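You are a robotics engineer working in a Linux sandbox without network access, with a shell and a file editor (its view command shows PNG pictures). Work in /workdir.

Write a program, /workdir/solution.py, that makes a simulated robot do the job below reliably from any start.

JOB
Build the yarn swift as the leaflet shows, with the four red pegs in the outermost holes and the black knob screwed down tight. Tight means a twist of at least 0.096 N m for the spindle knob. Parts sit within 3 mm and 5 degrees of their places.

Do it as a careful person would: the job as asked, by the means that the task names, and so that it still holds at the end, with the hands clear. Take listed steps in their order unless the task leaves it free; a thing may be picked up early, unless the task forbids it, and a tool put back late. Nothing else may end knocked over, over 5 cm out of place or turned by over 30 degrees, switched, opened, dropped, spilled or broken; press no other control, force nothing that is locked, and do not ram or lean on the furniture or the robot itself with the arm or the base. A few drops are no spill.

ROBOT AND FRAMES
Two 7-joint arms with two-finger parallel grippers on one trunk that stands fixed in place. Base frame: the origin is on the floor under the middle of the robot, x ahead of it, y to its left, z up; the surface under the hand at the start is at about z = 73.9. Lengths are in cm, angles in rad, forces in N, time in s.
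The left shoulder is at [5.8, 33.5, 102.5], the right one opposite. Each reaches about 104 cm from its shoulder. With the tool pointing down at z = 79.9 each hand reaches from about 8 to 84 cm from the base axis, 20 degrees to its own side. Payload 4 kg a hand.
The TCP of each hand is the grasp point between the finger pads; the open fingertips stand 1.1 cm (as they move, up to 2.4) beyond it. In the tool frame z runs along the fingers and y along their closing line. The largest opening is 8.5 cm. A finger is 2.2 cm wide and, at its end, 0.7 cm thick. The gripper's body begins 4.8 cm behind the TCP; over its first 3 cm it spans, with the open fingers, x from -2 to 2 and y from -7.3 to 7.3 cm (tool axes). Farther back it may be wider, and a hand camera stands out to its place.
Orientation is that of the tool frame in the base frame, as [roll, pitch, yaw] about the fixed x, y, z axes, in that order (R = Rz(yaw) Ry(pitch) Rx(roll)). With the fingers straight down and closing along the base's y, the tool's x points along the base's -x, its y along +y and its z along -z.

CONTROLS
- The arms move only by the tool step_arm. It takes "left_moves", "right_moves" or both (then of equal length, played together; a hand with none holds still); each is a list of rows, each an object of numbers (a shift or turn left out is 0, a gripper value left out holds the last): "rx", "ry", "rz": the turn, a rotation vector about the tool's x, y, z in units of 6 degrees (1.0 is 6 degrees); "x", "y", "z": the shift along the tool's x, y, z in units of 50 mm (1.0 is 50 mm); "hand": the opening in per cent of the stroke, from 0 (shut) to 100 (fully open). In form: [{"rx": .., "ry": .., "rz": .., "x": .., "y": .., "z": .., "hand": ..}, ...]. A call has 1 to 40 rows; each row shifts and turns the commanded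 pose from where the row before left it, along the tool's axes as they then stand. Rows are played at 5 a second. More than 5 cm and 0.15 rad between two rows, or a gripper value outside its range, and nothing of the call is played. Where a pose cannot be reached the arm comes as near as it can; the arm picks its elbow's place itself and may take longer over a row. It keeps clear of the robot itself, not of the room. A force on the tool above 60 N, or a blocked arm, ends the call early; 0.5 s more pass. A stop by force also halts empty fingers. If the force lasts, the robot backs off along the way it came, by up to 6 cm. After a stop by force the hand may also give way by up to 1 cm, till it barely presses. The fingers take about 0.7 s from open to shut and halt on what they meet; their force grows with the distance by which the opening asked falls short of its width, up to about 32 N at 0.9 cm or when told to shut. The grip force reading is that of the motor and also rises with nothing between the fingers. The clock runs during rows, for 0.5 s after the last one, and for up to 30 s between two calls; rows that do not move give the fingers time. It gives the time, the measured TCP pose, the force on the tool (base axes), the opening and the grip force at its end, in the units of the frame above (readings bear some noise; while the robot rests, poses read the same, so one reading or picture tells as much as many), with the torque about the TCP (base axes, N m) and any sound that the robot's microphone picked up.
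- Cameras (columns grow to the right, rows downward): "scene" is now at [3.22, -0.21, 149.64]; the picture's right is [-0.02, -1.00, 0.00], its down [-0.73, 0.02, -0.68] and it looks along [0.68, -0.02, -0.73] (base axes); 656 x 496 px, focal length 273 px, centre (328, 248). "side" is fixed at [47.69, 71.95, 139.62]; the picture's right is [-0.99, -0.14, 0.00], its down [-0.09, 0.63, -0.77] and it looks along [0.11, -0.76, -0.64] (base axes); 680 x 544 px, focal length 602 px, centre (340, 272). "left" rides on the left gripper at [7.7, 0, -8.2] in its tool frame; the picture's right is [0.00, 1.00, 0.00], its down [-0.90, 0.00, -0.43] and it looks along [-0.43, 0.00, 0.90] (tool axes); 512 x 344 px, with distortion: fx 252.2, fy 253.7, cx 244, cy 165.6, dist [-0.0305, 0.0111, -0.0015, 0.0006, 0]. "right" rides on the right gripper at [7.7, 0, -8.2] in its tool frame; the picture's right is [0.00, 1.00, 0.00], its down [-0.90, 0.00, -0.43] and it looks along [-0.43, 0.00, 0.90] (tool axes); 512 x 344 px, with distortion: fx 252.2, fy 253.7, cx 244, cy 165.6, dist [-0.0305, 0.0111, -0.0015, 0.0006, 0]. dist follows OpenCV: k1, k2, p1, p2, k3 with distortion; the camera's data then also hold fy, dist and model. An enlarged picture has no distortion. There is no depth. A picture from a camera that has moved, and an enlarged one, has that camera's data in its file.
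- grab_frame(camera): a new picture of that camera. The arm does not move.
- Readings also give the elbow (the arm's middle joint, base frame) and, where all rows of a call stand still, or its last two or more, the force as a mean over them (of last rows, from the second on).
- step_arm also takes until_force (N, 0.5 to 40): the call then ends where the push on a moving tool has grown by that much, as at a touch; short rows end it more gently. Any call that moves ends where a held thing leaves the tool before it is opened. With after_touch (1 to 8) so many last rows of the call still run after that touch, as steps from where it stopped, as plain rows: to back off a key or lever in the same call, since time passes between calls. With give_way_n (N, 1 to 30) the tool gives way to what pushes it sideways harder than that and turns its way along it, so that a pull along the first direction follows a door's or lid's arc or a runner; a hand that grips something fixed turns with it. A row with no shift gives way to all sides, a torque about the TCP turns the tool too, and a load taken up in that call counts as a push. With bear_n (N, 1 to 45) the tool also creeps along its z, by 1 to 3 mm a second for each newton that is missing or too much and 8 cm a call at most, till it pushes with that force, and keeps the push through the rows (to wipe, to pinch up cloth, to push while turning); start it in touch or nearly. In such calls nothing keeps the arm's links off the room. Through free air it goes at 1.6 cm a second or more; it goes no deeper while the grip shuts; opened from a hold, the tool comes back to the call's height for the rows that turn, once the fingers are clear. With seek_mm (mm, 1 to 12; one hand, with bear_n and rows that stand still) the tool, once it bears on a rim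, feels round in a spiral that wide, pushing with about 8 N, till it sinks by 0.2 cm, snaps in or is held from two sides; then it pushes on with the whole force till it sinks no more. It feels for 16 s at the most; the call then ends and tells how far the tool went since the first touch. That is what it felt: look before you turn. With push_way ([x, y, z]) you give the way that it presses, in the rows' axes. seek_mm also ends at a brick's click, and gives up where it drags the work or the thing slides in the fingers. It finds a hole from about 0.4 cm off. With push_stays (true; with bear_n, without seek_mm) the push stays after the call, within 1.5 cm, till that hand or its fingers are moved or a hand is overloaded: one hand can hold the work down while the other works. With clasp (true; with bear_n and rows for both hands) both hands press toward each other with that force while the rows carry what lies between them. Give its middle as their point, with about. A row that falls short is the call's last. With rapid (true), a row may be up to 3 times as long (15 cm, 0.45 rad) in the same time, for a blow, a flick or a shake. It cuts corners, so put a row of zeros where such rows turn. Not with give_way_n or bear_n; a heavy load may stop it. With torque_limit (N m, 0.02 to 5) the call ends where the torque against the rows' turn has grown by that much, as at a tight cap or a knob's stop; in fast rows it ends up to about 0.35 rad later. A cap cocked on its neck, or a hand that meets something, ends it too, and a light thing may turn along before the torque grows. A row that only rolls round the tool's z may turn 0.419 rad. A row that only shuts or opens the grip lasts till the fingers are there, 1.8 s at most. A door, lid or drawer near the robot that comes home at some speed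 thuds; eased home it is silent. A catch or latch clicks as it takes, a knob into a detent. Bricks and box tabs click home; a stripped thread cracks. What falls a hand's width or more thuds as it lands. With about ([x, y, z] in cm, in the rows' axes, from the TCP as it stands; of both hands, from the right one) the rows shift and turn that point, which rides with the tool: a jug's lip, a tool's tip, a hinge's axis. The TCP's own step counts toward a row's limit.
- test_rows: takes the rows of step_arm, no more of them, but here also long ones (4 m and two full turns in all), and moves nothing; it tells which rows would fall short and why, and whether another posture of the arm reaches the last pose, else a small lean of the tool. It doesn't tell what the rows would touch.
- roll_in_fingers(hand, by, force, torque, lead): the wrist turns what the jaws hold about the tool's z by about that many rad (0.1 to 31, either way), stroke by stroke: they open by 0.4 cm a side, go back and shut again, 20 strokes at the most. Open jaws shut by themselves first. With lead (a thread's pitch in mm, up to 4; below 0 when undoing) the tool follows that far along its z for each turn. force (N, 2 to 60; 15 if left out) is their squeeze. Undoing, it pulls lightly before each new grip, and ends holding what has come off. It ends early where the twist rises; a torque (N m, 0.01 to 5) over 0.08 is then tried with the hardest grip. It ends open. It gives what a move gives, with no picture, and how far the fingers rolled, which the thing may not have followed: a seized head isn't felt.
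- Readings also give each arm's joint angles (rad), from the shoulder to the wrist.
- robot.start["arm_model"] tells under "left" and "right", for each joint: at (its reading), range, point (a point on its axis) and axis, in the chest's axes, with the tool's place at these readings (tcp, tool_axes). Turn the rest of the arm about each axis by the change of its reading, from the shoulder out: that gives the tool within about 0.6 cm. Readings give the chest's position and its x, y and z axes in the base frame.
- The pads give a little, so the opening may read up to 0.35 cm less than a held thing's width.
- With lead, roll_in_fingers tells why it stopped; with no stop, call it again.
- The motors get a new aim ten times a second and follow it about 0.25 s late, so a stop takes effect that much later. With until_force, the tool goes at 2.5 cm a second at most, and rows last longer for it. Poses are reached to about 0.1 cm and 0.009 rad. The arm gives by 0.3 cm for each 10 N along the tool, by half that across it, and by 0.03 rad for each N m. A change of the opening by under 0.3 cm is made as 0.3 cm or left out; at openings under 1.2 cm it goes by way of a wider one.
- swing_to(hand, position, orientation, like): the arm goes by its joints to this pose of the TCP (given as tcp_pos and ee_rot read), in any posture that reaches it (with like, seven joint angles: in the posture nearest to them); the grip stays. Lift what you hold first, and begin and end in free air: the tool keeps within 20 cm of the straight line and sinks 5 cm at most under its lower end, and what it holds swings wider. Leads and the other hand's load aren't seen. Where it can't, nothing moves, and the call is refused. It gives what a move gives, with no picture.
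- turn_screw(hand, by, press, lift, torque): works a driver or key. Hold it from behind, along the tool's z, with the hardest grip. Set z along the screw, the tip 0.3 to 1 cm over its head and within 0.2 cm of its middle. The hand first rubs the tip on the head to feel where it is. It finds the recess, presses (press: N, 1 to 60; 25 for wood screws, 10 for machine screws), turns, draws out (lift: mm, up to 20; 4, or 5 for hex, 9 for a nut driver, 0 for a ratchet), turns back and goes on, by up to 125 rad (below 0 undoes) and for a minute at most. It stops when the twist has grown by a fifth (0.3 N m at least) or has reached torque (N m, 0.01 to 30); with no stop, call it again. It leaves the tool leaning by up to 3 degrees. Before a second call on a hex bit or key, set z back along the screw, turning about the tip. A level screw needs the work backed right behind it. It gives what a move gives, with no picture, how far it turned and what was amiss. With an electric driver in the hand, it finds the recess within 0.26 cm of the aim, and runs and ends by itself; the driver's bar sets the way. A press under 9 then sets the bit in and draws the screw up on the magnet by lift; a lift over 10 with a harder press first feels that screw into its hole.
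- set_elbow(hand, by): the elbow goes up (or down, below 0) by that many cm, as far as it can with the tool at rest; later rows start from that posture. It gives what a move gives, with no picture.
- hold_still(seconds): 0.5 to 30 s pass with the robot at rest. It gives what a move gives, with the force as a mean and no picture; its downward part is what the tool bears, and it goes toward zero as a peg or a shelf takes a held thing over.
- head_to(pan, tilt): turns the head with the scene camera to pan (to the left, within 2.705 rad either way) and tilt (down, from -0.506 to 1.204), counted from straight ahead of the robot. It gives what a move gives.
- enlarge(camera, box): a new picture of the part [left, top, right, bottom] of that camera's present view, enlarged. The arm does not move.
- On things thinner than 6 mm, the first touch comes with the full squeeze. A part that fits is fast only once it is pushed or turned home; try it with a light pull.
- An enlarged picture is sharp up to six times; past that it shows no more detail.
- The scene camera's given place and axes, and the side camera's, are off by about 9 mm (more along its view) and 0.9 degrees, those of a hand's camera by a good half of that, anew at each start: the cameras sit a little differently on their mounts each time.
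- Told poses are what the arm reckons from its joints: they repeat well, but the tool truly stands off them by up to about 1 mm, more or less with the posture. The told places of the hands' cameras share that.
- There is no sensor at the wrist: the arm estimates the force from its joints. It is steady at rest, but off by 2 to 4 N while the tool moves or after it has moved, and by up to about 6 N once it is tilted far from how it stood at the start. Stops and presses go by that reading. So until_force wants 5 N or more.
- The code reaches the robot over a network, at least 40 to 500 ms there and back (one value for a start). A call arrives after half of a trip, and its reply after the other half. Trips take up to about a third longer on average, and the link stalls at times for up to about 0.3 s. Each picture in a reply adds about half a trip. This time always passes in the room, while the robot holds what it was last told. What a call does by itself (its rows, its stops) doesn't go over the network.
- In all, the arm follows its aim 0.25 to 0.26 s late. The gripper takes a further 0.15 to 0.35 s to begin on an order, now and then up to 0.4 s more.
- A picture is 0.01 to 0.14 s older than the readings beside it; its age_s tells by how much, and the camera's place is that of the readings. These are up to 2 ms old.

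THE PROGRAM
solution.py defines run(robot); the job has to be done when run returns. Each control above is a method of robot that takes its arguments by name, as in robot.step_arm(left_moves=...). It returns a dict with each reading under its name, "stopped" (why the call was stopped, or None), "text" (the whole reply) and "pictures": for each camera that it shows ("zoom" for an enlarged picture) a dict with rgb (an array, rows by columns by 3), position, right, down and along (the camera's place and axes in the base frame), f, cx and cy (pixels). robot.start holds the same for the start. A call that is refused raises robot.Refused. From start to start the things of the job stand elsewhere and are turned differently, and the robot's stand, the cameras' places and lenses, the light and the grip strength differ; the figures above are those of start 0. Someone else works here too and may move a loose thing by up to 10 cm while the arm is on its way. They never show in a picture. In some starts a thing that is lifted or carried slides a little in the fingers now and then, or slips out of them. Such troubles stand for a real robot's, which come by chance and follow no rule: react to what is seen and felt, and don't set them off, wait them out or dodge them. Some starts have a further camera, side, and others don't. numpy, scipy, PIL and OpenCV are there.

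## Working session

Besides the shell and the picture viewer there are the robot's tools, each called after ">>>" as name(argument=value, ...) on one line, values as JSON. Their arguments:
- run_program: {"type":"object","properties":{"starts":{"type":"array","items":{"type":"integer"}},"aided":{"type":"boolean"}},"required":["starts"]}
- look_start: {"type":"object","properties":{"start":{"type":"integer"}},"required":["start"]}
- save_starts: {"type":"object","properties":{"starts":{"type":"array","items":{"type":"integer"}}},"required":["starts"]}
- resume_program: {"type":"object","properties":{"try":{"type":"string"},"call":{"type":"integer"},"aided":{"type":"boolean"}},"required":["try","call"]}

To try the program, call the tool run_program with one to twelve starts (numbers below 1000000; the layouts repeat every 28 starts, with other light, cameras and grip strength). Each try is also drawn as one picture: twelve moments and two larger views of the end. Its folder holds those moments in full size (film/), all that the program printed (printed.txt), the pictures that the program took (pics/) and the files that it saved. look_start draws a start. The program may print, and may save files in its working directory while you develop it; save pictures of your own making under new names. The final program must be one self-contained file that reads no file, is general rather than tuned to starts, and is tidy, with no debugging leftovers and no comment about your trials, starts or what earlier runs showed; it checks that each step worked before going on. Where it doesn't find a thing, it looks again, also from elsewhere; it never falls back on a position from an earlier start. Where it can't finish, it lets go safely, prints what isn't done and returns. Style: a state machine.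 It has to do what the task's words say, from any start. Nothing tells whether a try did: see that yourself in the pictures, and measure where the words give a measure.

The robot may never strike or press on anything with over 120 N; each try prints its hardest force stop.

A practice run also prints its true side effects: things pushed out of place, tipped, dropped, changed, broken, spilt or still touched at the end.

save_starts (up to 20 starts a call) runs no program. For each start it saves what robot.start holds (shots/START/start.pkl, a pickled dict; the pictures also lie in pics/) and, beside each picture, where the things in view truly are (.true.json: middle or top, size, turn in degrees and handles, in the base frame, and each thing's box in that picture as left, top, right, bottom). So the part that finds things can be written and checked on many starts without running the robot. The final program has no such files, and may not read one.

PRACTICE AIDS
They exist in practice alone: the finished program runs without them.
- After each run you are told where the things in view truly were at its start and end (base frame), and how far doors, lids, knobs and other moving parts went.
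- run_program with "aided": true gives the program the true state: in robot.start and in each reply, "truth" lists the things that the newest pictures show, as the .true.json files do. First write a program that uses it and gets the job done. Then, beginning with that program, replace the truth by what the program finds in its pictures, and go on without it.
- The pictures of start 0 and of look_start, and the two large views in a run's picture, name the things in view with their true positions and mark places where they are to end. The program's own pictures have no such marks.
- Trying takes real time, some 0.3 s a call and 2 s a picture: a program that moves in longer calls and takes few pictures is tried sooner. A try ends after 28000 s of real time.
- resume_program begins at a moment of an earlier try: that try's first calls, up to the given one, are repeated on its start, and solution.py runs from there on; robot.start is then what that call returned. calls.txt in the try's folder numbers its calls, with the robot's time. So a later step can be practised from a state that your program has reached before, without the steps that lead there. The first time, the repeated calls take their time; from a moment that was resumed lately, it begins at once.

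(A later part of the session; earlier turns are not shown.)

```bash
cd /workdir && ls && wc -l src/* && cat dev/mk.sh
```

```text
__pycache__
dev
pics
runs
shots
solution.py
src
start0
   127 src/a_geom.py
   270 src/b_parts.py
   188 src/c_fit.py
    44 src/d_calib.py
   262 src/e_find.py
   210 src/f_arm.py
   140 src/g_plan.py
   130 src/h_scene.py
   108 src/i_route.py
    78 src/j_watch.py
   604 src/k_job.py
  2161 total
#!/bin/sh
# mk.sh [dev [extra files]] : builds solution.py
cd /workdir; cat src/[a-y]_*.py > solution.py
if [ "$1" = dev ]; then shift; cat dev/debug.py "$@" >> solution.py; fi
python3 -m py_compile solution.py && wc -l solution.py
```

```bash
cd /workdir && cat src/h_scene.py
```

```text
# ---------------------------------------------------------------- the swift

class Seat(NamedTuple):
    """Where a part goes: on which part, where in that part's frame, and how far in from the first touch."""
    base: str
    place: tuple
    depth: float

    def mouth(self, base):
        return base.world(self.place + UP * self.depth)


def on_spindle(height, recess=0.0):
    return Seat("foot", (0, 0, height), SPINDLE_TOP - recess - height)


def in_hole(bar, side):
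    return Seat(bar, (side * HOLE_PLACES[-1], 0, BAR_HEIGHT - TENON), TENON)


SEATS = {  # in the leaflet's order
    "collar": on_spindle(FOOT_HEIGHT),
    "pale": on_spindle(FOOT_HEIGHT + COLLAR_HEIGHT),
    "dark": on_spindle(FOOT_HEIGHT + COLLAR_HEIGHT, BAR_HEIGHT / 2),
    "knob": on_spindle(SPINDLE_TOP - 0.5),
    "peg 1": in_hole("dark", -1), "peg 2": in_hole("dark", 1),
    "peg 3": in_hole("pale", -1), "peg 4": in_hole("pale", 1),
}
THREAD_PITCH, THREAD_LENGTH = 0.125, 0.78


def kind_of(name):
    return name.split()[0]


class Scene:
    """What is known of the kit: where the loose parts were last seen, and what is put together."""

    def __init__(self, tray, scale=1.0, bars=()):
        self.tray, self.scale = tray, scale
        self.loose = {bar.kind: Bar(bar.kind, bar.pose, scale) for bar in bars}
        self.seated, self.tight, self.cross_heading = [], False, 0.0
        self.dark_tip = 0.0  # a single peg may weigh its end of the dark arm down
        self.block = None
        self.doubted = []  # places at which a close look found nothing

    def missing(self):
        return [name for name in ("foot", *self.waiting()) if name not in self.loose]

    def waiting(self):
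        return [name for name in SEATS if name not in self.seated]

    def forget(self, name):
        self.loose.pop(name, None)
        self.seated = [other for other in self.seated if other != name]

    def note_seated(self, name):
        self.forget(name)
        self.seated.append(name)

    def note_block(self):
        """Places the block by the pegs that stand in it."""
        places = [part.place for part in self.loose.values() if part.kind == "peg" and part.upright]
        if len(places) > 2:
            places = carried(np.linalg.inv(self.tray.pose), places) * (1, 1, 0)
            self.block = Block("block", self.tray.pose @ pose((places.min(0) + places.max(0)) / 2), self.scale)

    def note_tray(self, tray):
        """Follows the tray, with all that is on it, if it has been shifted."""
        shift, turned = tray.pose @ np.linalg.inv(self.tray.pose), tray.heading - self.tray.heading
        if length(tray.centre - self.tray.centre) + abs(turned) * TRAY_HALF[1] > 1:
            self.block = self.block and self.block.at(shift @ self.block.pose)
            self.loose = {name: part.at(shift @ part.pose) for name, part in self.loose.items()}
            self.tray, self.cross_heading = tray, self.cross_heading + turned

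    def doubt(self, part):
        """How much speaks against a thing that seems to be seen like this."""
        looked_in_vain = any(length((part.middle - place)[:2]) < 3 for place in self.doubted)
        return 0.06 * (not part.upright) + 0.01 * max(0, -self.tray.margin(part.middle)) + 0.12 * looked_in_vain

    def part(self, name):
        return self.on_seat(name) if name in self.seated else self.loose[name]

    def on_seat(self, name):
        seat, axes = SEATS[name], turn(UP * self.cross_heading)
        base = self.part(seat.base)
        place = base.world(seat.place - UP * THREAD_LENGTH * (name == "knob" and self.tight))
        if name == "dark":
            axes = axes @ turn(UP * np.pi / 2) @ turn([0, self.dark_tip, 0])
        return new_part(kind_of(name), pose(place, base.pose[:3, :3] if isinstance(base, Bar) else axes), self.scale)

    def goal(self, name):
        """A part as it is to be held on its seat: level, even if that is tipped."""
        part = self.on_seat(name)
        return part.at(pose(part.place, turn(UP * bearing(part.pose[:3, 0]))))

    def after(self, turned=0.0, **moved):
        """The scene as it will be once the cross is turned or loose parts are moved."""
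        twin = copy.copy(self)
        twin.cross_heading, twin.loose = self.cross_heading + turned, {**self.loose, **moved}
        return twin

    def with_cross(self, hub, heading):
        """The scene with the pale arm lying this way and, if that is elsewhere, the swift standing under this hub."""
        foot = self.loose["foot"]
        shift = (hub - foot.place) * (1, 1, 0)
        return self.after(nearest(heading - self.cross_heading, 0, np.pi),
                          foot=foot.moved(shift * (length(shift) > 0.5)))

    def things(self, *but):
        names = [*self.loose, *(self.seated if "foot" in self.loose else ())]
        return [self.part(name) for name in names if name not in but] + [self.block] * bool(self.block)

    def obstacles(self, *but):
        return Obstacles(self.tray, self.things(*but))

    def spots(self, name, near):
        """The part as it might rest on free places of the mat, the nearest places first."""
        part, obstacles = new_part(kind_of(name), pose(), self.scale), self.obstacles(name)
        headings = {"peg": (0, 45, 90, 135), "pale": (90, 82, 98), "dark": (90, 82, 98)}.get(part.kind, (0,))
        count = 1 if part.kind in ("foot", "pale", "dark") else None
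        ways = [way for heading in headings for way in attitudes(part.kind, self.tray.heading + heading * DEG)[:count]]
        ways = list({axes.tobytes(): (axes, height) for axes, height in ways}.values())
        places = free_spots(obstacles, *((2.5, 1.5) if isinstance(part, Bar) else (4.5, 3.0)))
        for place, (axes, height) in itertools.product(sorted(places, key=lambda place: length(place - near)), ways):
            spot = part.at(pose(place + (UP * height - axes[:, 2] * part.height / 2) * self.scale, axes))
            if obstacles.beside(spot.shape).min() > 1 and self.tray.margin(spot.shape).min() > 0.5:
                yield spot
```

```bash
cd /workdir && cat src/f_arm.py src/g_plan.py
```

```text
# ---------------------------------------------------------------- the arms

class Stance(NamedTuple):
    """A pose of the tool; unless it is banked, its fingers close along a level line."""
    place: np.ndarray
    heading: float
    lean: float
    bank: float = 0.0

    @classmethod
    def of(cls, tool, near_heading):
        return cls(tool[:3, 3], nearest(bearing(-tool[:3, 0]), near_heading), -np.arcsin(tool[2, 0]),
                   np.arctan2(-tool[2, 1], -tool[2, 2]))

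    @property
    def tool(self):
        return pose(self.place, tool_axes(self.heading, self.lean) @ turn(AHEAD * self.bank))

    def shifted(self, by):
        return self._replace(place=self.place + by)

    def advanced(self, by):
        return self.shifted(self.tool[:3, 2] * by)

    def at_least(self, height):
        return self.shifted(UP * max(0, height - self.place[2]))

    def way_to(self, goal, step, swing):
        turned = length(np.subtract(goal[1:], self[1:]))
        count = int(max(length(goal.place - self.place) / step, turned / swing)) + 1
        return [Stance(*(a + (b - a) * k / count for a, b in zip(self, goal))) for k in range(1, count + 1)]


def row(shift=np.zeros(3), spin=np.zeros(3)):
    return dict(zip(("x", "y", "z", "rx", "ry", "rz"), np.r_[shift / 5, spin / (6 * DEG)].tolist()))


class Arm:
    """One arm with its camera; `load` is the part that it holds, posed in the tool's frame."""
    UPPER_ARM, FOREARM, HAND = 42.1, 31.45, 31.0
    REACH, ROLL, LEAST_BEND, MOST_BEND = 71.0, 130 * DEG, 15 * DEG, 110 * DEG
    FINEST_SHIFT, FINEST_TILT = 0.075, 0.4 * DEG  # poses are reached only to about a millimetre and half a degree

    def __init__(self, robot, side):
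        self.robot, self.side, self.sign = robot, side, 1 if side == "left" else -1
        self.shoulder = np.array([6.0, 33.3 * self.sign, 102.5])
        self.rest = Stance(np.array([30.0, 55.0 * self.sign, 105.0]), np.pi + self.sign * 20 * DEG, 0.0)
        self.camera, self.mount, self.load = Camera(robot, side), None, None
        self.tilt_error = None  # the turn by which the camera misjudges the held peg, if that is known
        self.read(robot.start)

    def read(self, reply):
        place, angles, self.opening, joints = (np.array(reply[f"{self.side}_{name}"], float)
                                               for name in ("tcp_pos", "ee_rot", "width", "joint angles"))
        tool = pose(place, Rotation.from_euler("xyz", angles).as_matrix())
        flipped = abs(joints[4]) > np.pi / 2
        self.twisted = flipped or abs(joints[2]) > 2
        self.stance = Stance.of(tool, self.inward(place) - self.sign * joints[6] * (not flipped))
        self.mount = seen_from(tool, self.camera.told) if self.mount is None else self.mount
        self.camera.told = tool @ self.mount
        self.camera.hidden_by = [Fingers(tool, self.opening)]
        return reply

    @property
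    def tool(self):
        """The tool's pose by the last reading or, more finely, by the last picture of the hand's camera."""
        return self.camera.told @ np.linalg.inv(self.mount)

    @property
    def held(self):
        return self.load.at(self.tool @ self.load.pose)

    @held.setter
    def held(self, part):
        self.load = part.at(seen_from(self.tool, part.pose))

    def span(self, point):
        return length((point - self.shoulder)[..., :2])

    def inward(self, point):
        """The heading at which the wrist's roll is in the middle of its range."""
        return bearing(point - self.shoulder) + np.pi

    def standing(self, place, heading, lean):
        return Stance(place, nearest(heading, self.inward(place)), lean)

    def wrist(self, stance):
        """The wrist's place, from the shoulder."""
        return stance.place - self.HAND * stance.tool[:3, 2] - self.shoulder

    def stretch(self, stance):
        return length(self.wrist(stance))

    def bend(self, stance):
        """By how much the hand points lower than the forearm, with the elbow up."""
        wrist, stretch, fingers = self.wrist(stance), self.stretch(stance), stance.tool[:3, 2]
        cosine = (stretch ** 2 + self.FOREARM ** 2 - self.UPPER_ARM ** 2) / (2 * stretch * self.FOREARM)
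        return np.arcsin(wrist[2] / stretch) + np.arcsin(np.clip(cosine, -1, 1)) + tipping(-fingers, bearing(wrist))

    def raised(self, stance, height):
        """The stance at this height at least, leaning back on the way up as far as the arm needs."""
        high = stance.at_least(height)
        leans = np.linspace(stance.lean, stance.lean - 2 * DEG * (high.place[2] - stance.place[2]), 8)
        return next((option for option in (high._replace(lean=lean) for lean in leans)
                     if self.bend(option) < self.MOST_BEND and self.stretch(option) < self.REACH), high)

    def reaches(self, stance, rise=8.0):
        return (abs(stance.heading - self.inward(stance.place)) < self.ROLL
                and self.stretch(stance) > 28 and self.stretch(stance.shifted(UP * rise)) < self.REACH)

    def rows(self, stances, step, swing):
        rows, tool = [], self.tool
        for start, end in zip((self.stance, *stances), stances):
            for stance in start.way_to(end, step, swing):
                change, tool = seen_from(tool, stance.tool), stance.tool
                rows.append(row(change[:3, 3], turn_vector(change[:3, :3])))
        return rows

    def can_pass(self, *stances):
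        reply = self.robot.test_rows(**{f"{self.side}_moves": self.rows(stances, 12, 0.5)[:40]})
        return "every row is in reach" in reply["text"]

    def step(self, rows, **options):
        return self.read(self.robot.step_arm(**{f"{self.side}_moves": rows}, **options))["stopped"]

    def play(self, rows, touch=None):
        """Plays the rows and comes to rest; with `touch` (N), returns True where it stopped at a contact."""
        rows = rows + [row()] * 3
        for first in range(0, len(rows), 40):
            stopped = self.step(rows[first:first + 40], **({"until_force": touch} if touch else {}))
            self.check_load()
            if stopped and touch:
                return True
            if stopped:
                raise Setback(f"the {self.side} arm was stopped: {stopped}")
        return False

    def move(self, *stances, step=3.0, touch=None):
        touched = self.play(self.rows(stances, step, 0.13), touch)
        if not touched and length(self.stance.place - stances[-1].place) > 1.2:
            raise Setback(f"the {self.side} arm fell short")

    def retire(self, height):
        """Goes up and to rest, with its joints in their usual posture."""
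        self.play(self.rows([self.raised(self.stance, height)], 3.0, 0.13))
        direct = self.can_pass(self.rest)
        if direct:
            self.move(self.rest, step=4.0)
        if self.twisted or not direct:
            self.untwist()
            self.move(self.rest, step=4.0)

    def untwist(self):
        """Straightens the wrist, so that the joints can swing back while the hand hardly moves."""
        straight = Stance(self.shoulder + (45, 0, 14), np.pi, -65 * DEG)
        self.play(self.rows([self.stance._replace(place=straight.place), straight], 4.0, 0.13))
        self.read(self.robot.swing_to(hand=self.side, position=straight.place.tolist(), like=[0, 0, 0, 2, 0, 0, 0],
                                      orientation=Rotation.from_matrix(straight.tool[:3, :3]).as_euler("xyz").tolist()))

    def nudge(self, shift=np.zeros(3), spin=np.zeros(3)):
        """A small step that leaves the rest of the commanded pose just as it is."""
        self.play([row(shift @ self.tool[:3, :3], spin @ self.tool[:3, :3])])

    def align(self, axis, shift=np.zeros(3)):
        """A small step that also tilts the load about its lower end, if it is out of line with the axis."""
        spin = np.cross(self.held.axis, axis)
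        spin *= length(spin) > self.FINEST_TILT
        self.nudge(shift + np.cross(spin, self.tool[:3, 3] - self.held.place), spin)

    def trim(self, aside):
        """Moves the load's lower end sideways, a peg's the last bit by a slight tilt; False if it is there."""
        if length(aside) > self.FINEST_SHIFT:
            self.nudge(aside)
        elif length(aside) > 0.03 and self.load.kind == "peg":
            self.nudge(spin=np.cross(aside, UP) / (self.tool[2, 3] - self.held.place[2]))
        else:
            return False
        return True

    def grip(self, *openings):
        if abs(self.opening - openings[-1]) > 0.3:
            self.step([{"hand": 100 * opening / WIDE_OPEN} for opening in openings])

    def take(self, part):
        self.grip(0)
        self.held, self.tilt_error = part.gripped(self.tool), None

    def release(self):
        """Opens the fingers a little, so that the load settles between them, and then as far as it needs."""
        wide, self.load = opening_for(self.load) - 0.4, None
        self.grip(*[min(self.opening + 0.2, wide)] * 6, wide)

    def note_load(self, seen, least_tilt):
        """Takes the load to sit as it was seen, but keeps a peg's tilt unless that seems to differ by this much."""
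        spin = np.cross(seen.axis, self.held.axis)
        slight = seen.kind == "peg" and length(spin) < least_tilt
        self.held = seen.moved(spin=turn(spin * slight), about=seen.world(UP * TENON))

    def holds(self):
        width = BAR_HEIGHT if abs(self.load.axis[1]) > 0.7 else GRIPS[self.load.kind][1]
        return abs(self.opening - width * self.load.scale) < 0.5

    def check_load(self):
        if self.load and not self.holds():
            raise Setback(f"the {self.load.kind} is not in the hand")

    def wait(self, seconds):
        self.read(self.robot.hold_still(seconds=seconds))


# ---------------------------------------------------------------- planning

LEANS = np.array([0, -8, -15, -22, -28, -34]) * DEG
WIDE_LEANS = np.arange(-60, 41, 5) * DEG  # for a part that has fallen over


def may_lean(lean):
    return WIDE_LEANS[0] - 3 * DEG < lean < WIDE_LEANS[-1] + 3 * DEG


def opening_for(part):
    return GRIPS[part.kind][1] * part.scale + 1.5


class Planner:
    """Chooses how an arm takes a part and how it sets it down, among obstacles."""

    def __init__(self, obstacles, part, slide=0.0):
        self.obstacles, self.part, self.slide = obstacles, part, slide
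        self.hand = gripper_skin(opening_for(part))

    def strain(self, arm, stance, coming_from):
        """The cost of a stance; infinite where it is out of reach or the open hand has no room."""
        if not (may_lean(stance.lean) and arm.reaches(stance)):
            return np.inf
        room = self.obstacles.room(carried(stance.tool, self.hand))
        easy_lean = -15 * DEG if self.part.kind == "peg" else 0
        return np.inf if room < 0.05 else (
            ((stance.lean - easy_lean) / (20 * DEG)) ** 2 + 3 * max(0, 1.2 - room) ** 2
            + ((stance.heading - arm.inward(stance.place)) / (90 * DEG)) ** 2
            + 0.5 * min(abs(stance.heading - coming_from), 0.5) + 2 * (arm.bend(stance) < arm.LEAST_BEND))

    def grasp(self, arm, heading, lean, goal):
        """The stance that takes the part with the fingertips clear of the ground here and at the goal."""
        part, axes = self.part, tool_axes(heading, lean)
        height, width, bite = np.array(GRIPS[part.kind]) * part.scale
        if isinstance(part, Bar):  # an overturned one leaves the usual grip to the hand that takes it over
            side = np.sign(part.pose[:3, 0] @ level(heading)) * (-1 if part.overturned else 1)
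            point = carried(part.pose, (side * (BAR_GRIP + self.slide), 0, height))
        else:
            point = carried(part.pose, (0, 0, height + self.slide))
        pads = point + np.outer((-0.5, 0.5), axes[:, 1]) * opening_for(part)
        depth = point[2] - max(part.shape[:, 2].min(), *self.obstacles.tray.floor(pads)) - 0.2
        last_lean = lean + part.tipped(heading) * goal.upright
        if depth < 0.1 + 0.45 * abs(np.sin(2 * lean)) or not may_lean(last_lean):
            return None
        bite = min(bite, (depth - PAD * abs(np.sin(lean))) / np.cos(lean))
        if goal.upright:
            bite = min(bite, (height - 0.2 - PAD * abs(np.sin(last_lean))) / np.cos(last_lean))
        return arm.standing(point + axes[:, 2] * (bite - fingertip(width)), heading, lean)

    @staticmethod
    def placing(arm, load, goal, heading):
        """The stance near this heading in which the load comes to stand as the goal does."""
        def held(lean):
            return load.at(pose(axes=tool_axes(heading, lean)) @ load.pose)

        lean = nearest(held(0).tipped(heading) - goal.tipped(heading), 0)
        if isinstance(load, Bar):
            heading += nearest(goal.heading - held(lean).heading, 0, np.pi)
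            return arm.standing(goal.middle - tool_axes(heading, lean) @ load.middle, heading, lean)
        return arm.standing(goal.place - tool_axes(heading, lean) @ load.place, heading, lean)

    def placings(self, arm, load, goal, coming_from):
        """The possible placings with their costs, the best first."""
        stances = (self.placing(arm, load, goal, heading) for heading in goal.headings())
        costs = ((self.strain(arm, stance, coming_from), stance) for stance in stances)
        return cheapest(entry for entry in costs if entry[0] < np.inf)

    def transfers(self, arms, goal):
        """The possible ways to bring the part to the goal, as (cost, arm, grasp, placing), the best first."""
        found = []
        for arm, lean in itertools.product(arms, LEANS if self.part.axis[2] > 0.9 else WIDE_LEANS):
            grasps = filter(None, (self.grasp(arm, heading, lean, goal) for heading in self.part.headings()))
            costs = [(self.strain(arm, grasp, arm.stance.heading), grasp) for grasp in grasps]
            for cost, grasp in cheapest(costs)[:2]:
                if cost < np.inf:
                    load = self.part.at(seen_from(grasp.tool, self.part.pose))
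                    cost += 0.5 * (length(arm.stance.place - grasp.place) > 20)
                    cost += 3 * (arm.sign * load.axis[1] < -0.7)  # a bar's holes had best face the other hand
                    found += [(cost + more, arm, grasp, placing)
                              for more, placing in self.placings(arm, load, goal, grasp.heading)[:1]]
        return cheapest(found)


def lookouts(arm, point, across, tray, things):
    """Stances from which the arm's camera sees a point from low down, best at right angles to `across`."""
    lean, slope = 25 * DEG, 0.32
    obstacles, hand, sights = Obstacles(tray, things), gripper_skin(WIDE_OPEN), point + ring(1.5, 1.0, 12)
    found = []
    for heading, distance in itertools.product(np.arange(36) * 10 * DEG, range(36, 72, 7)):
        eye = point + distance * (slope * UP - level(heading))
        stance = arm.standing(eye - tool_axes(heading, lean) @ arm.mount[:3, 3], heading, lean)
        on_own_side = arm.sign * (eye - point)[1] > 8
        if on_own_side and arm.reaches(stance, 0) and obstacles.room(carried(stance.tool, hand)) > 3.5:
            hidden = np.any([thing.hides(eye, sights) for thing in things], axis=0).mean()
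            found.append((4 * np.cos(heading - across) ** 2 + distance / 20 + 10 * hidden, stance))
    return [stance for _, stance in cheapest(found)]


def free_spots(obstacles, radius, cell):
    """Places on the mat with this much room round them."""
    spots = obstacles.tray.grid(-radius, cell).reshape(-1, 3)
    return spots[obstacles.beside(spots).min(1) > radius]


def best_cross(arms, tray, spot, scale, things):
    """The cost and heading of the best way for the pale arm to lie on a spindle at this spot."""
    loose = [thing for thing in things if thing.kind not in ("foot", "collar", "pale")]
    beside_pale = Obstacles(tray, loose).beside
    beside_dark = Obstacles(tray, [thing for thing in loose if thing.kind != "dark"]).beside
    pegs = np.array([thing.place for thing in things if thing.kind == "peg"])
    pegger = min(arms, key=lambda arm: arm.span(pegs).sum())
    costs = {}
    for heading in np.arange(0, np.pi, 5 * DEG):
        ways = level(heading), level(heading + np.pi / 2)
        ends = np.array([[spot - way * scale * BAR_LENGTH / 2, spot + way * scale * BAR_LENGTH / 2] for way in ways])
        gaps = np.array([beside(line(*pair, 1.0)).min() for beside, pair in zip((beside_pale, beside_dark), ends)])
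        holes = spot + (ends.reshape(4, 3) - spot) * 2 * HOLE_PLACES[-1] / BAR_LENGTH
        costs[heading] = (25 * np.sum(np.maximum(0, 5.5 - gaps) ** 2) + 1000 * (gaps.min() < 2.2)
                          + np.sum(np.maximum(0, pegger.span(holes) - 72) ** 2)
                          + np.sum(np.maximum(0, -tray.margin(holes)) ** 2))
    return min(zip(costs.values(), costs))


def best_spot(arms, tray, foot, things):
    """Where the foot should stand, so that every part can be brought there and the knob screwed from above."""
    def cost(spot):
        if min(arm.span(spot) for arm in arms) > 67:
            return np.inf
        spans = [min(max(arm.span(spot), arm.span(thing.place)) for arm in arms)
                 for thing in things if thing.kind in ("collar", "knob", "dark")]
        moving = length((spot - foot.place)[:2])
        return (best_cross(arms, tray, spot, foot.scale, things)[0] + np.sum(np.maximum(0, np.array(spans) - 72) ** 2)
                + (moving > 0) * (250 + 5 * moving))

    spots = free_spots(Obstacles(tray, things), FOOT_RADIUS * foot.scale + 1.2, 1.5)
    return min([foot.place] * bool(foot.upright) + list(spots), key=cost, default=foot.place)
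```

```bash
cd /workdir && sed -n 1,320p src/k_job.py
```

```text
# ---------------------------------------------------------------- the job

MAT_HEIGHT = 74.5  # a first guess, until the hand cameras have measured it
KNOB_TORQUE = 0.15  # N m
HEADROOM = 19  # at this height over the mat a hand is clear of all parts
MOST_ENTRIES, MOST_STEPS, MOST_SETBACKS = 7, 40, 25


class State(enum.Enum):
    CALIBRATE, SURVEY, CHOOSE, FETCH, LINE_UP, INSERT, SEAT, VERIFY, TIGHTEN, END = range(10)
    DETOUR, PUSH, TURN_OVER, SET_DOWN, RECOVER = range(10, 15)


class Builder:
    """The state machine: each state is the method of its name, which returns the next state."""

    def __init__(self, robot):
        self.robot, self.head = robot, Camera(robot, "scene")
        self.arms = [Arm(robot, "left"), Arm(robot, "right")]
        self.scene, self.calibrated = Scene(None), False
        self.arm, self.name = self.arms[0], "foot"  # the hand at work and its part
        self.spot = None  # that part's goal on the mat, if it is not to go on its seat yet
        self.unchecked, self.checked = set(), set()  # seats that need a close look, and that have just had one
        self.fetches, self.entries = 0, 0  # tries at bringing that part, and at getting it into its seat
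        self.watcher, self.steps, self.setbacks = None, 0, 0

    def run(self):
        state = State.CALIBRATE
        while state is not State.END and self.setbacks <= MOST_SETBACKS and self.steps <= MOST_STEPS:
            try:
                state = getattr(self, state.name.lower())()
            except (Setback, self.robot.Refused) as trouble:
                print(f"{state.name.lower()}: {trouble}")
                state, self.setbacks = State.RECOVER, self.setbacks + 1
        self.stand_down()
        undone = [f"seating the {name}" for name in self.scene.waiting()]
        undone += [] if self.scene.tight else ["tightening the knob"]
        print("Not done: " + ", ".join(undone) if undone else "The yarn swift is built.")

    # ------------------------------------------------------------ states

    def calibrate(self):
        """Measures the cameras' errors, the kit's scale and the mat's height on the two arms of the kit."""
        self.rest()
        self.robot.head_to(pan=(0.0, 0.15, -0.15)[self.setbacks % 3], tilt=(0.85, 0.65)[self.setbacks % 2])
        self.head.error = np.eye(4)
        whole = self.head.look()
        self.scene = Scene(Tray(whole, MAT_HEIGHT))
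        rough = [bar.at(pose(whole.on_plane(whole.project(bar.place), MAT_HEIGHT), turn(UP * bar.heading)))
                 for bar in self.bars_from_afar(whole)]
        bars = [self.calibrate_arm(arm, bar) for arm, bar in zip(self.arms, rough)]
        scale, height = np.mean([(bar.scale, bar.place[2]) for bar in bars], axis=0)
        self.scene.scale = scale
        self.rest()
        whole = self.head.look()
        calibrate_head(whole, self.bars_from_afar(whole), bars)
        self.scene, self.calibrated = Scene(Tray(whole, height), scale, bars), True
        return State.SURVEY

    def survey(self):
        """With the hands clear, looks whether all is as it was left, and searches for what is missing."""
        self.rest()
        whole = self.head.look()
        with contextlib.suppress(Setback):  # a tray that is partly hidden is taken to be where it was
            self.scene.note_tray(Tray(whole, self.scene.tray.centre[2]))
        if "pale" in self.scene.seated:
            self.find_cross(whole)
        else:
            self.confirm("foot")
            self.look_for(["foot"], self.head, whole)
        scene, tray = self.scene, self.scene.tray
        for name in SEATS:
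            if name not in self.unchecked | self.checked:
                self.confirm(name)
        if self.unchecked and "foot" in scene.loose:
            self.arm, self.name, self.spot = self.arms[self.setbacks % 2], min(self.unchecked), None
            return State.VERIFY
        self.look_for(scene.missing(), self.head, whole)
        across, swing = tray.half[1] * level(tray.heading + np.pi / 2), (0, 50, -50, 100, -100)[self.setbacks % 5]
        for arm, side in itertools.product(self.arms, (0.15, 0.75)):
            if scene.missing() and self.aim(arm, tray.centre + arm.sign * side * across, swing * DEG, -25 * DEG, 38):
                self.look_for(scene.missing(), arm.camera, arm.camera.look())
        self.rest()
        if scene.missing():
            raise Setback("not found: " + ", ".join(scene.missing()))
        if not scene.block:
            scene.note_block()
        return State.CHOOSE

    def choose(self):
        """Settles the next step, in the leaflet's order."""
        scene, foot, self.spot = self.scene, self.scene.loose["foot"], None
        self.steps, self.checked = self.steps + 1, set()
        if not scene.seated:
            spot = best_spot(self.arms, scene.tray, foot, scene.things("foot"))
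            if length(spot - foot.place) > 1 or not foot.upright:
                self.name, self.spot = "foot", foot.at(pose(spot))
                return State.FETCH
        if "knob" in scene.seated and not scene.tight:
            self.name = "knob"
            return State.TIGHTEN
        if not scene.waiting():
            return State.END
        self.name = scene.waiting()[0]
        if self.name == "pale":
            scene.cross_heading = best_cross(self.arms, scene.tray, foot.place, scene.scale, scene.things())[1]
        if kind_of(self.name) == "peg":
            self.pair_peg_and_hole()
        return State.FETCH if self.route().way() else State.DETOUR

    def detour(self):
        """Looks closely at a part that no hand can take straight to its seat, and settles how to get it there."""
        middle = self.scene.loose[self.name].middle
        self.arm = self.nearest_arm(middle)
        if self.aim(self.arm, middle, 0, -20 * DEG, 28):
            self.sight()
        self.rest()
        if self.route().way():
            return State.FETCH
        self.spot = self.route().stopover()
        return State.FETCH if self.spot else State.PUSH

    def push(self):
        """Makes room round a part that no hand can take: turns the cross, or slides the part away."""
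        push, self.arm, stances = self.route().push(self.steps)
        self.arm.grip(0)
        self.travel(self.arm, stances[0].shifted(UP * 4))
        self.reach_for(stances[0])
        self.scene = push.scenes[-1]
        self.arm.move(*stances, stances[-2], step=0.35, touch=12)
        self.travel(self.arm, self.arm.stance.shifted(UP * 7))
        return State.SURVEY

    def fetch(self):
        """Goes over the part, looks until it is seen to keep still, and takes it."""
        self.fetches, self.entries = self.fetches + 1, 0
        for _ in range(6):
            before = self.scene.loose[self.name]
            self.arm, grasp = self.best_grasp()
            self.arm.grip(opening_for(before))
            self.travel(self.arm, grasp.shifted(UP * 7))
            part = self.sight()
            turned = min(nearest(part.headings() - grasp.heading, 0), key=abs)
            if length(part.middle - before.middle) < 0.3 and abs(turned) < 0.2 and part.axis @ before.axis > 0.98:
                break
        else:
            raise Setback(f"the {self.name} does not keep still")
        arm = self.arm
        place = part.middle + turn(UP * turned) @ (grasp.place - before.middle)
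        self.reach_for(Stance(place, grasp.heading + turned, grasp.lean))
        if isinstance(part, Bar):  # a grip would not tell that an arm was moved along its length
            sure(fit(part, [arm.camera.look()], [0.2] * 3, [DEG] * 3, hidden_by=self.scene.things(self.name)))
        arm.take(part)
        self.scene.forget(self.name)
        arm.check_load()
        if part.kind == "peg" and part.upright:
            self.gauge_tilt()
        return State.TURN_OVER if part.overturned else State.SET_DOWN if self.spot else State.LINE_UP

    def turn_over(self):
        """Passes an overturned arm of the kit to the other hand, which takes it from another side."""
        giver, taker, self.spot = self.arm, self.free_arm(), None
        meeting = np.array([60.0, 0.0, self.scene.tray.centre[2] + HEADROOM])
        self.travel(giver, giver.stance.at_least(meeting[2] - 6))
        self.travel(giver, Stance(meeting, np.pi, giver.stance.lean))
        self.measure_load()
        along, bank = giver.held.pose[:3, 0], giver.sign * (45 if abs(giver.load.axis[1]) > 0.7 else 90) * DEG
        spin = turn(-AHEAD * bank) @ turn(np.cross(along, AHEAD * np.sign(along[0])))
        giver.move(Stance.of(pose(meeting, spin @ giver.tool[:3, :3]), np.pi))
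        grasp = Stance(giver.held.middle - AHEAD * BAR_GRIP, np.pi, 0.0, bank)
        grasp = grasp.advanced(GRIPS[self.name][2] - fingertip(BAR_WIDTH))
        taker.grip(opening_for(giver.load) + 1)
        taker.move(grasp.advanced(-14), step=4.0)
        taker.move(grasp, step=0.5, touch=12)
        taker.take(giver.held)
        self.arm, other = (taker, giver) if taker.holds() else (giver, taker)
        other.load = None
        other.grip(opening_for(self.arm.load))
        other.move(other.stance.advanced(-14))
        self.rest(but=self.arm)
        self.arm.move(Stance(meeting, np.pi - self.arm.sign * np.pi / 2, 0.0))
        self.arm.held = sure(settle(self.arm.held, [self.head.look(self.arm.held.shape)], 0.3, self.arm.camera.hidden_by))
        if self.arm.held.overturned:
            raise Setback(f"the {self.name} arm is not yet right side up")
        return State.LINE_UP

    def set_down(self):
        """Carries the load to its spot on the mat and lets go."""
        self.travel(self.arm, self.best_placing())
        with contextlib.suppress(Setback):  # a load that is not seen clearly is set down as it was reckoned
            self.measure_load()
        stance = self.best_placing()
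        self.travel(self.arm, stance)
        self.arm.move(stance, step=0.3, touch=8)
        self.let_go()
        self.sight()
        self.fetches = 0
        return State.SURVEY

    def line_up(self):
        """Carries the load to its seat and, seen from above and from the side, holds it just over the mouth."""
        self.entries += 1
        if self.entries > MOST_ENTRIES:
            raise Setback(f"the {self.name} does not go in")
        arm, stance = self.arm, self.best_placing()
        over = stance.shifted(UP * (SEATS[self.name].depth + 1.2))
        self.travel(arm, self.clear_of_hole(over) if arm.load.kind == "peg" else over)
        self.watcher = watcher = self.post_watcher()
        watcher.agree_on(self.measure(watcher.base))
        for gap in (1.2, 0.35):
            goal = self.goal()
            stance = Planner.placing(arm, arm.load, goal.moved(watcher.mouth - goal.place), stance.heading)
            arm.move(stance.at_least(arm.stance.place[2]), stance.shifted(UP * gap), step=0.7)
            watcher.follow()
        if arm.load.kind == "peg":
            arm.align(watcher.axis)
            watcher.follow()
        other_aim = 0.06 * level(self.entries * np.pi / 2) * (self.entries > 2)
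        for _ in range(10):
            if arm.trim(watcher.aside + other_aim):
                watcher.follow()
        return State.INSERT

    def insert(self):
        """Lowers the load a millimetre at a time until it is seen to go in; from a rim it backs off."""
        watcher = self.watcher
        lowered, step = watcher.entered, 0.1
        while step > 0 or lowered > -0.3:
            self.arm.nudge(-UP * step)
            watcher.follow()
            lowered += step
            if watcher.entered > 0.3:
                return State.SEAT
            if watcher.pressed > 0.06 or lowered - watcher.entered > 0.3:
                step = -0.2
        return State.LINE_UP

    def seat(self):
        """Sets the load home and lets go."""
        depth = SEATS[self.name].depth * self.scene.scale
        if self.arm.load.kind != "peg":
            self.slide_down_spindle(depth)
        elif not self.sink_peg(depth):
            return State.LINE_UP
        self.unchecked.add(self.name)
        self.let_go()
        self.fetches = 0
        return State.VERIFY

    def verify(self):
        """Looks closely whether a part sits on its seat."""
        scene, name, goal = self.scene, self.name, self.goal()
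        height = self.post_watcher().height_of(goal)
        self.unchecked.remove(name)
        if height < np.inf:
            self.checked.add(name)
            scene.forget(name)
            scene.loose[name] = goal.moved(UP * height)
        elif goal.kind == "peg":
            scene.forget(name)
        if height > 0.25:
            raise Setback(f"the {name} is not seated")
        scene.note_seated(name)
        return State.SURVEY

    def tighten(self):
        """Screws the knob down until the twist rises, and looks whether it went down."""
        scene = self.scene
        self.arm = arm = self.nearest_arm(self.goal().place)

        def grasp():
            return self.planner(self.goal()).grasp(arm, arm.inward(self.goal().place), 0, self.goal())

        self.rest(but=arm)
        arm.grip(opening_for(self.goal()))
        self.travel(arm, grasp().shifted(UP * 5))
        scene.loose["foot"] = sure(settle(scene.loose["foot"], [arm.camera.look()], 0.4, scene.things("foot"), 0.1))
        self.reach_for(grasp())
        for _ in range(5):
            stopped = arm.read(self.robot.roll_in_fingers(hand=arm.side, by=31, force=15, torque=KNOB_TORQUE,
                                                          lead=10 * THREAD_PITCH))["stopped"]
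            if stopped:
                break
        self.travel(arm, grasp().shifted(UP * 8))
        height = self.post_watcher().height_of(self.goal())
        if not height < 0.25:
            scene.forget("knob")
        if not (height < -THREAD_LENGTH / 2 and "twist" in (stopped or "")):
            raise Setback("the knob is not tight")
        scene.tight = True
        return State.SURVEY

    def recover(self):
        """After a setback: sets a load down, or notes its loss, and begins anew from what is seen."""
        arm = self.arm
        arm.wait(1.5)
        self.rest(but=arm)
        if arm.load and not self.spot:
            if arm.holds():
                self.spot = next(filter(self.placings, self.scene.spots(self.name, arm.held.place)), None)
                if self.spot:
                    return State.SET_DOWN
            elif length((arm.held.place - self.goal().place)[:2]) < 1.5:
                self.unchecked.add(self.name)
        if arm.load:
            self.put_down()
            if self.name not in self.unchecked:
                self.scene.forget(self.name)
        return State.SURVEY if self.calibrated else State.CALIBRATE

    def stand_down(self):
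        """Sets down whatever is still held and takes the hands clear."""
        try:
            if self.arm.load:
                self.put_down()
            self.rest()
        except (Setback, self.robot.Refused) as trouble:
            print(f"The hands may not be clear: {trouble}")
```

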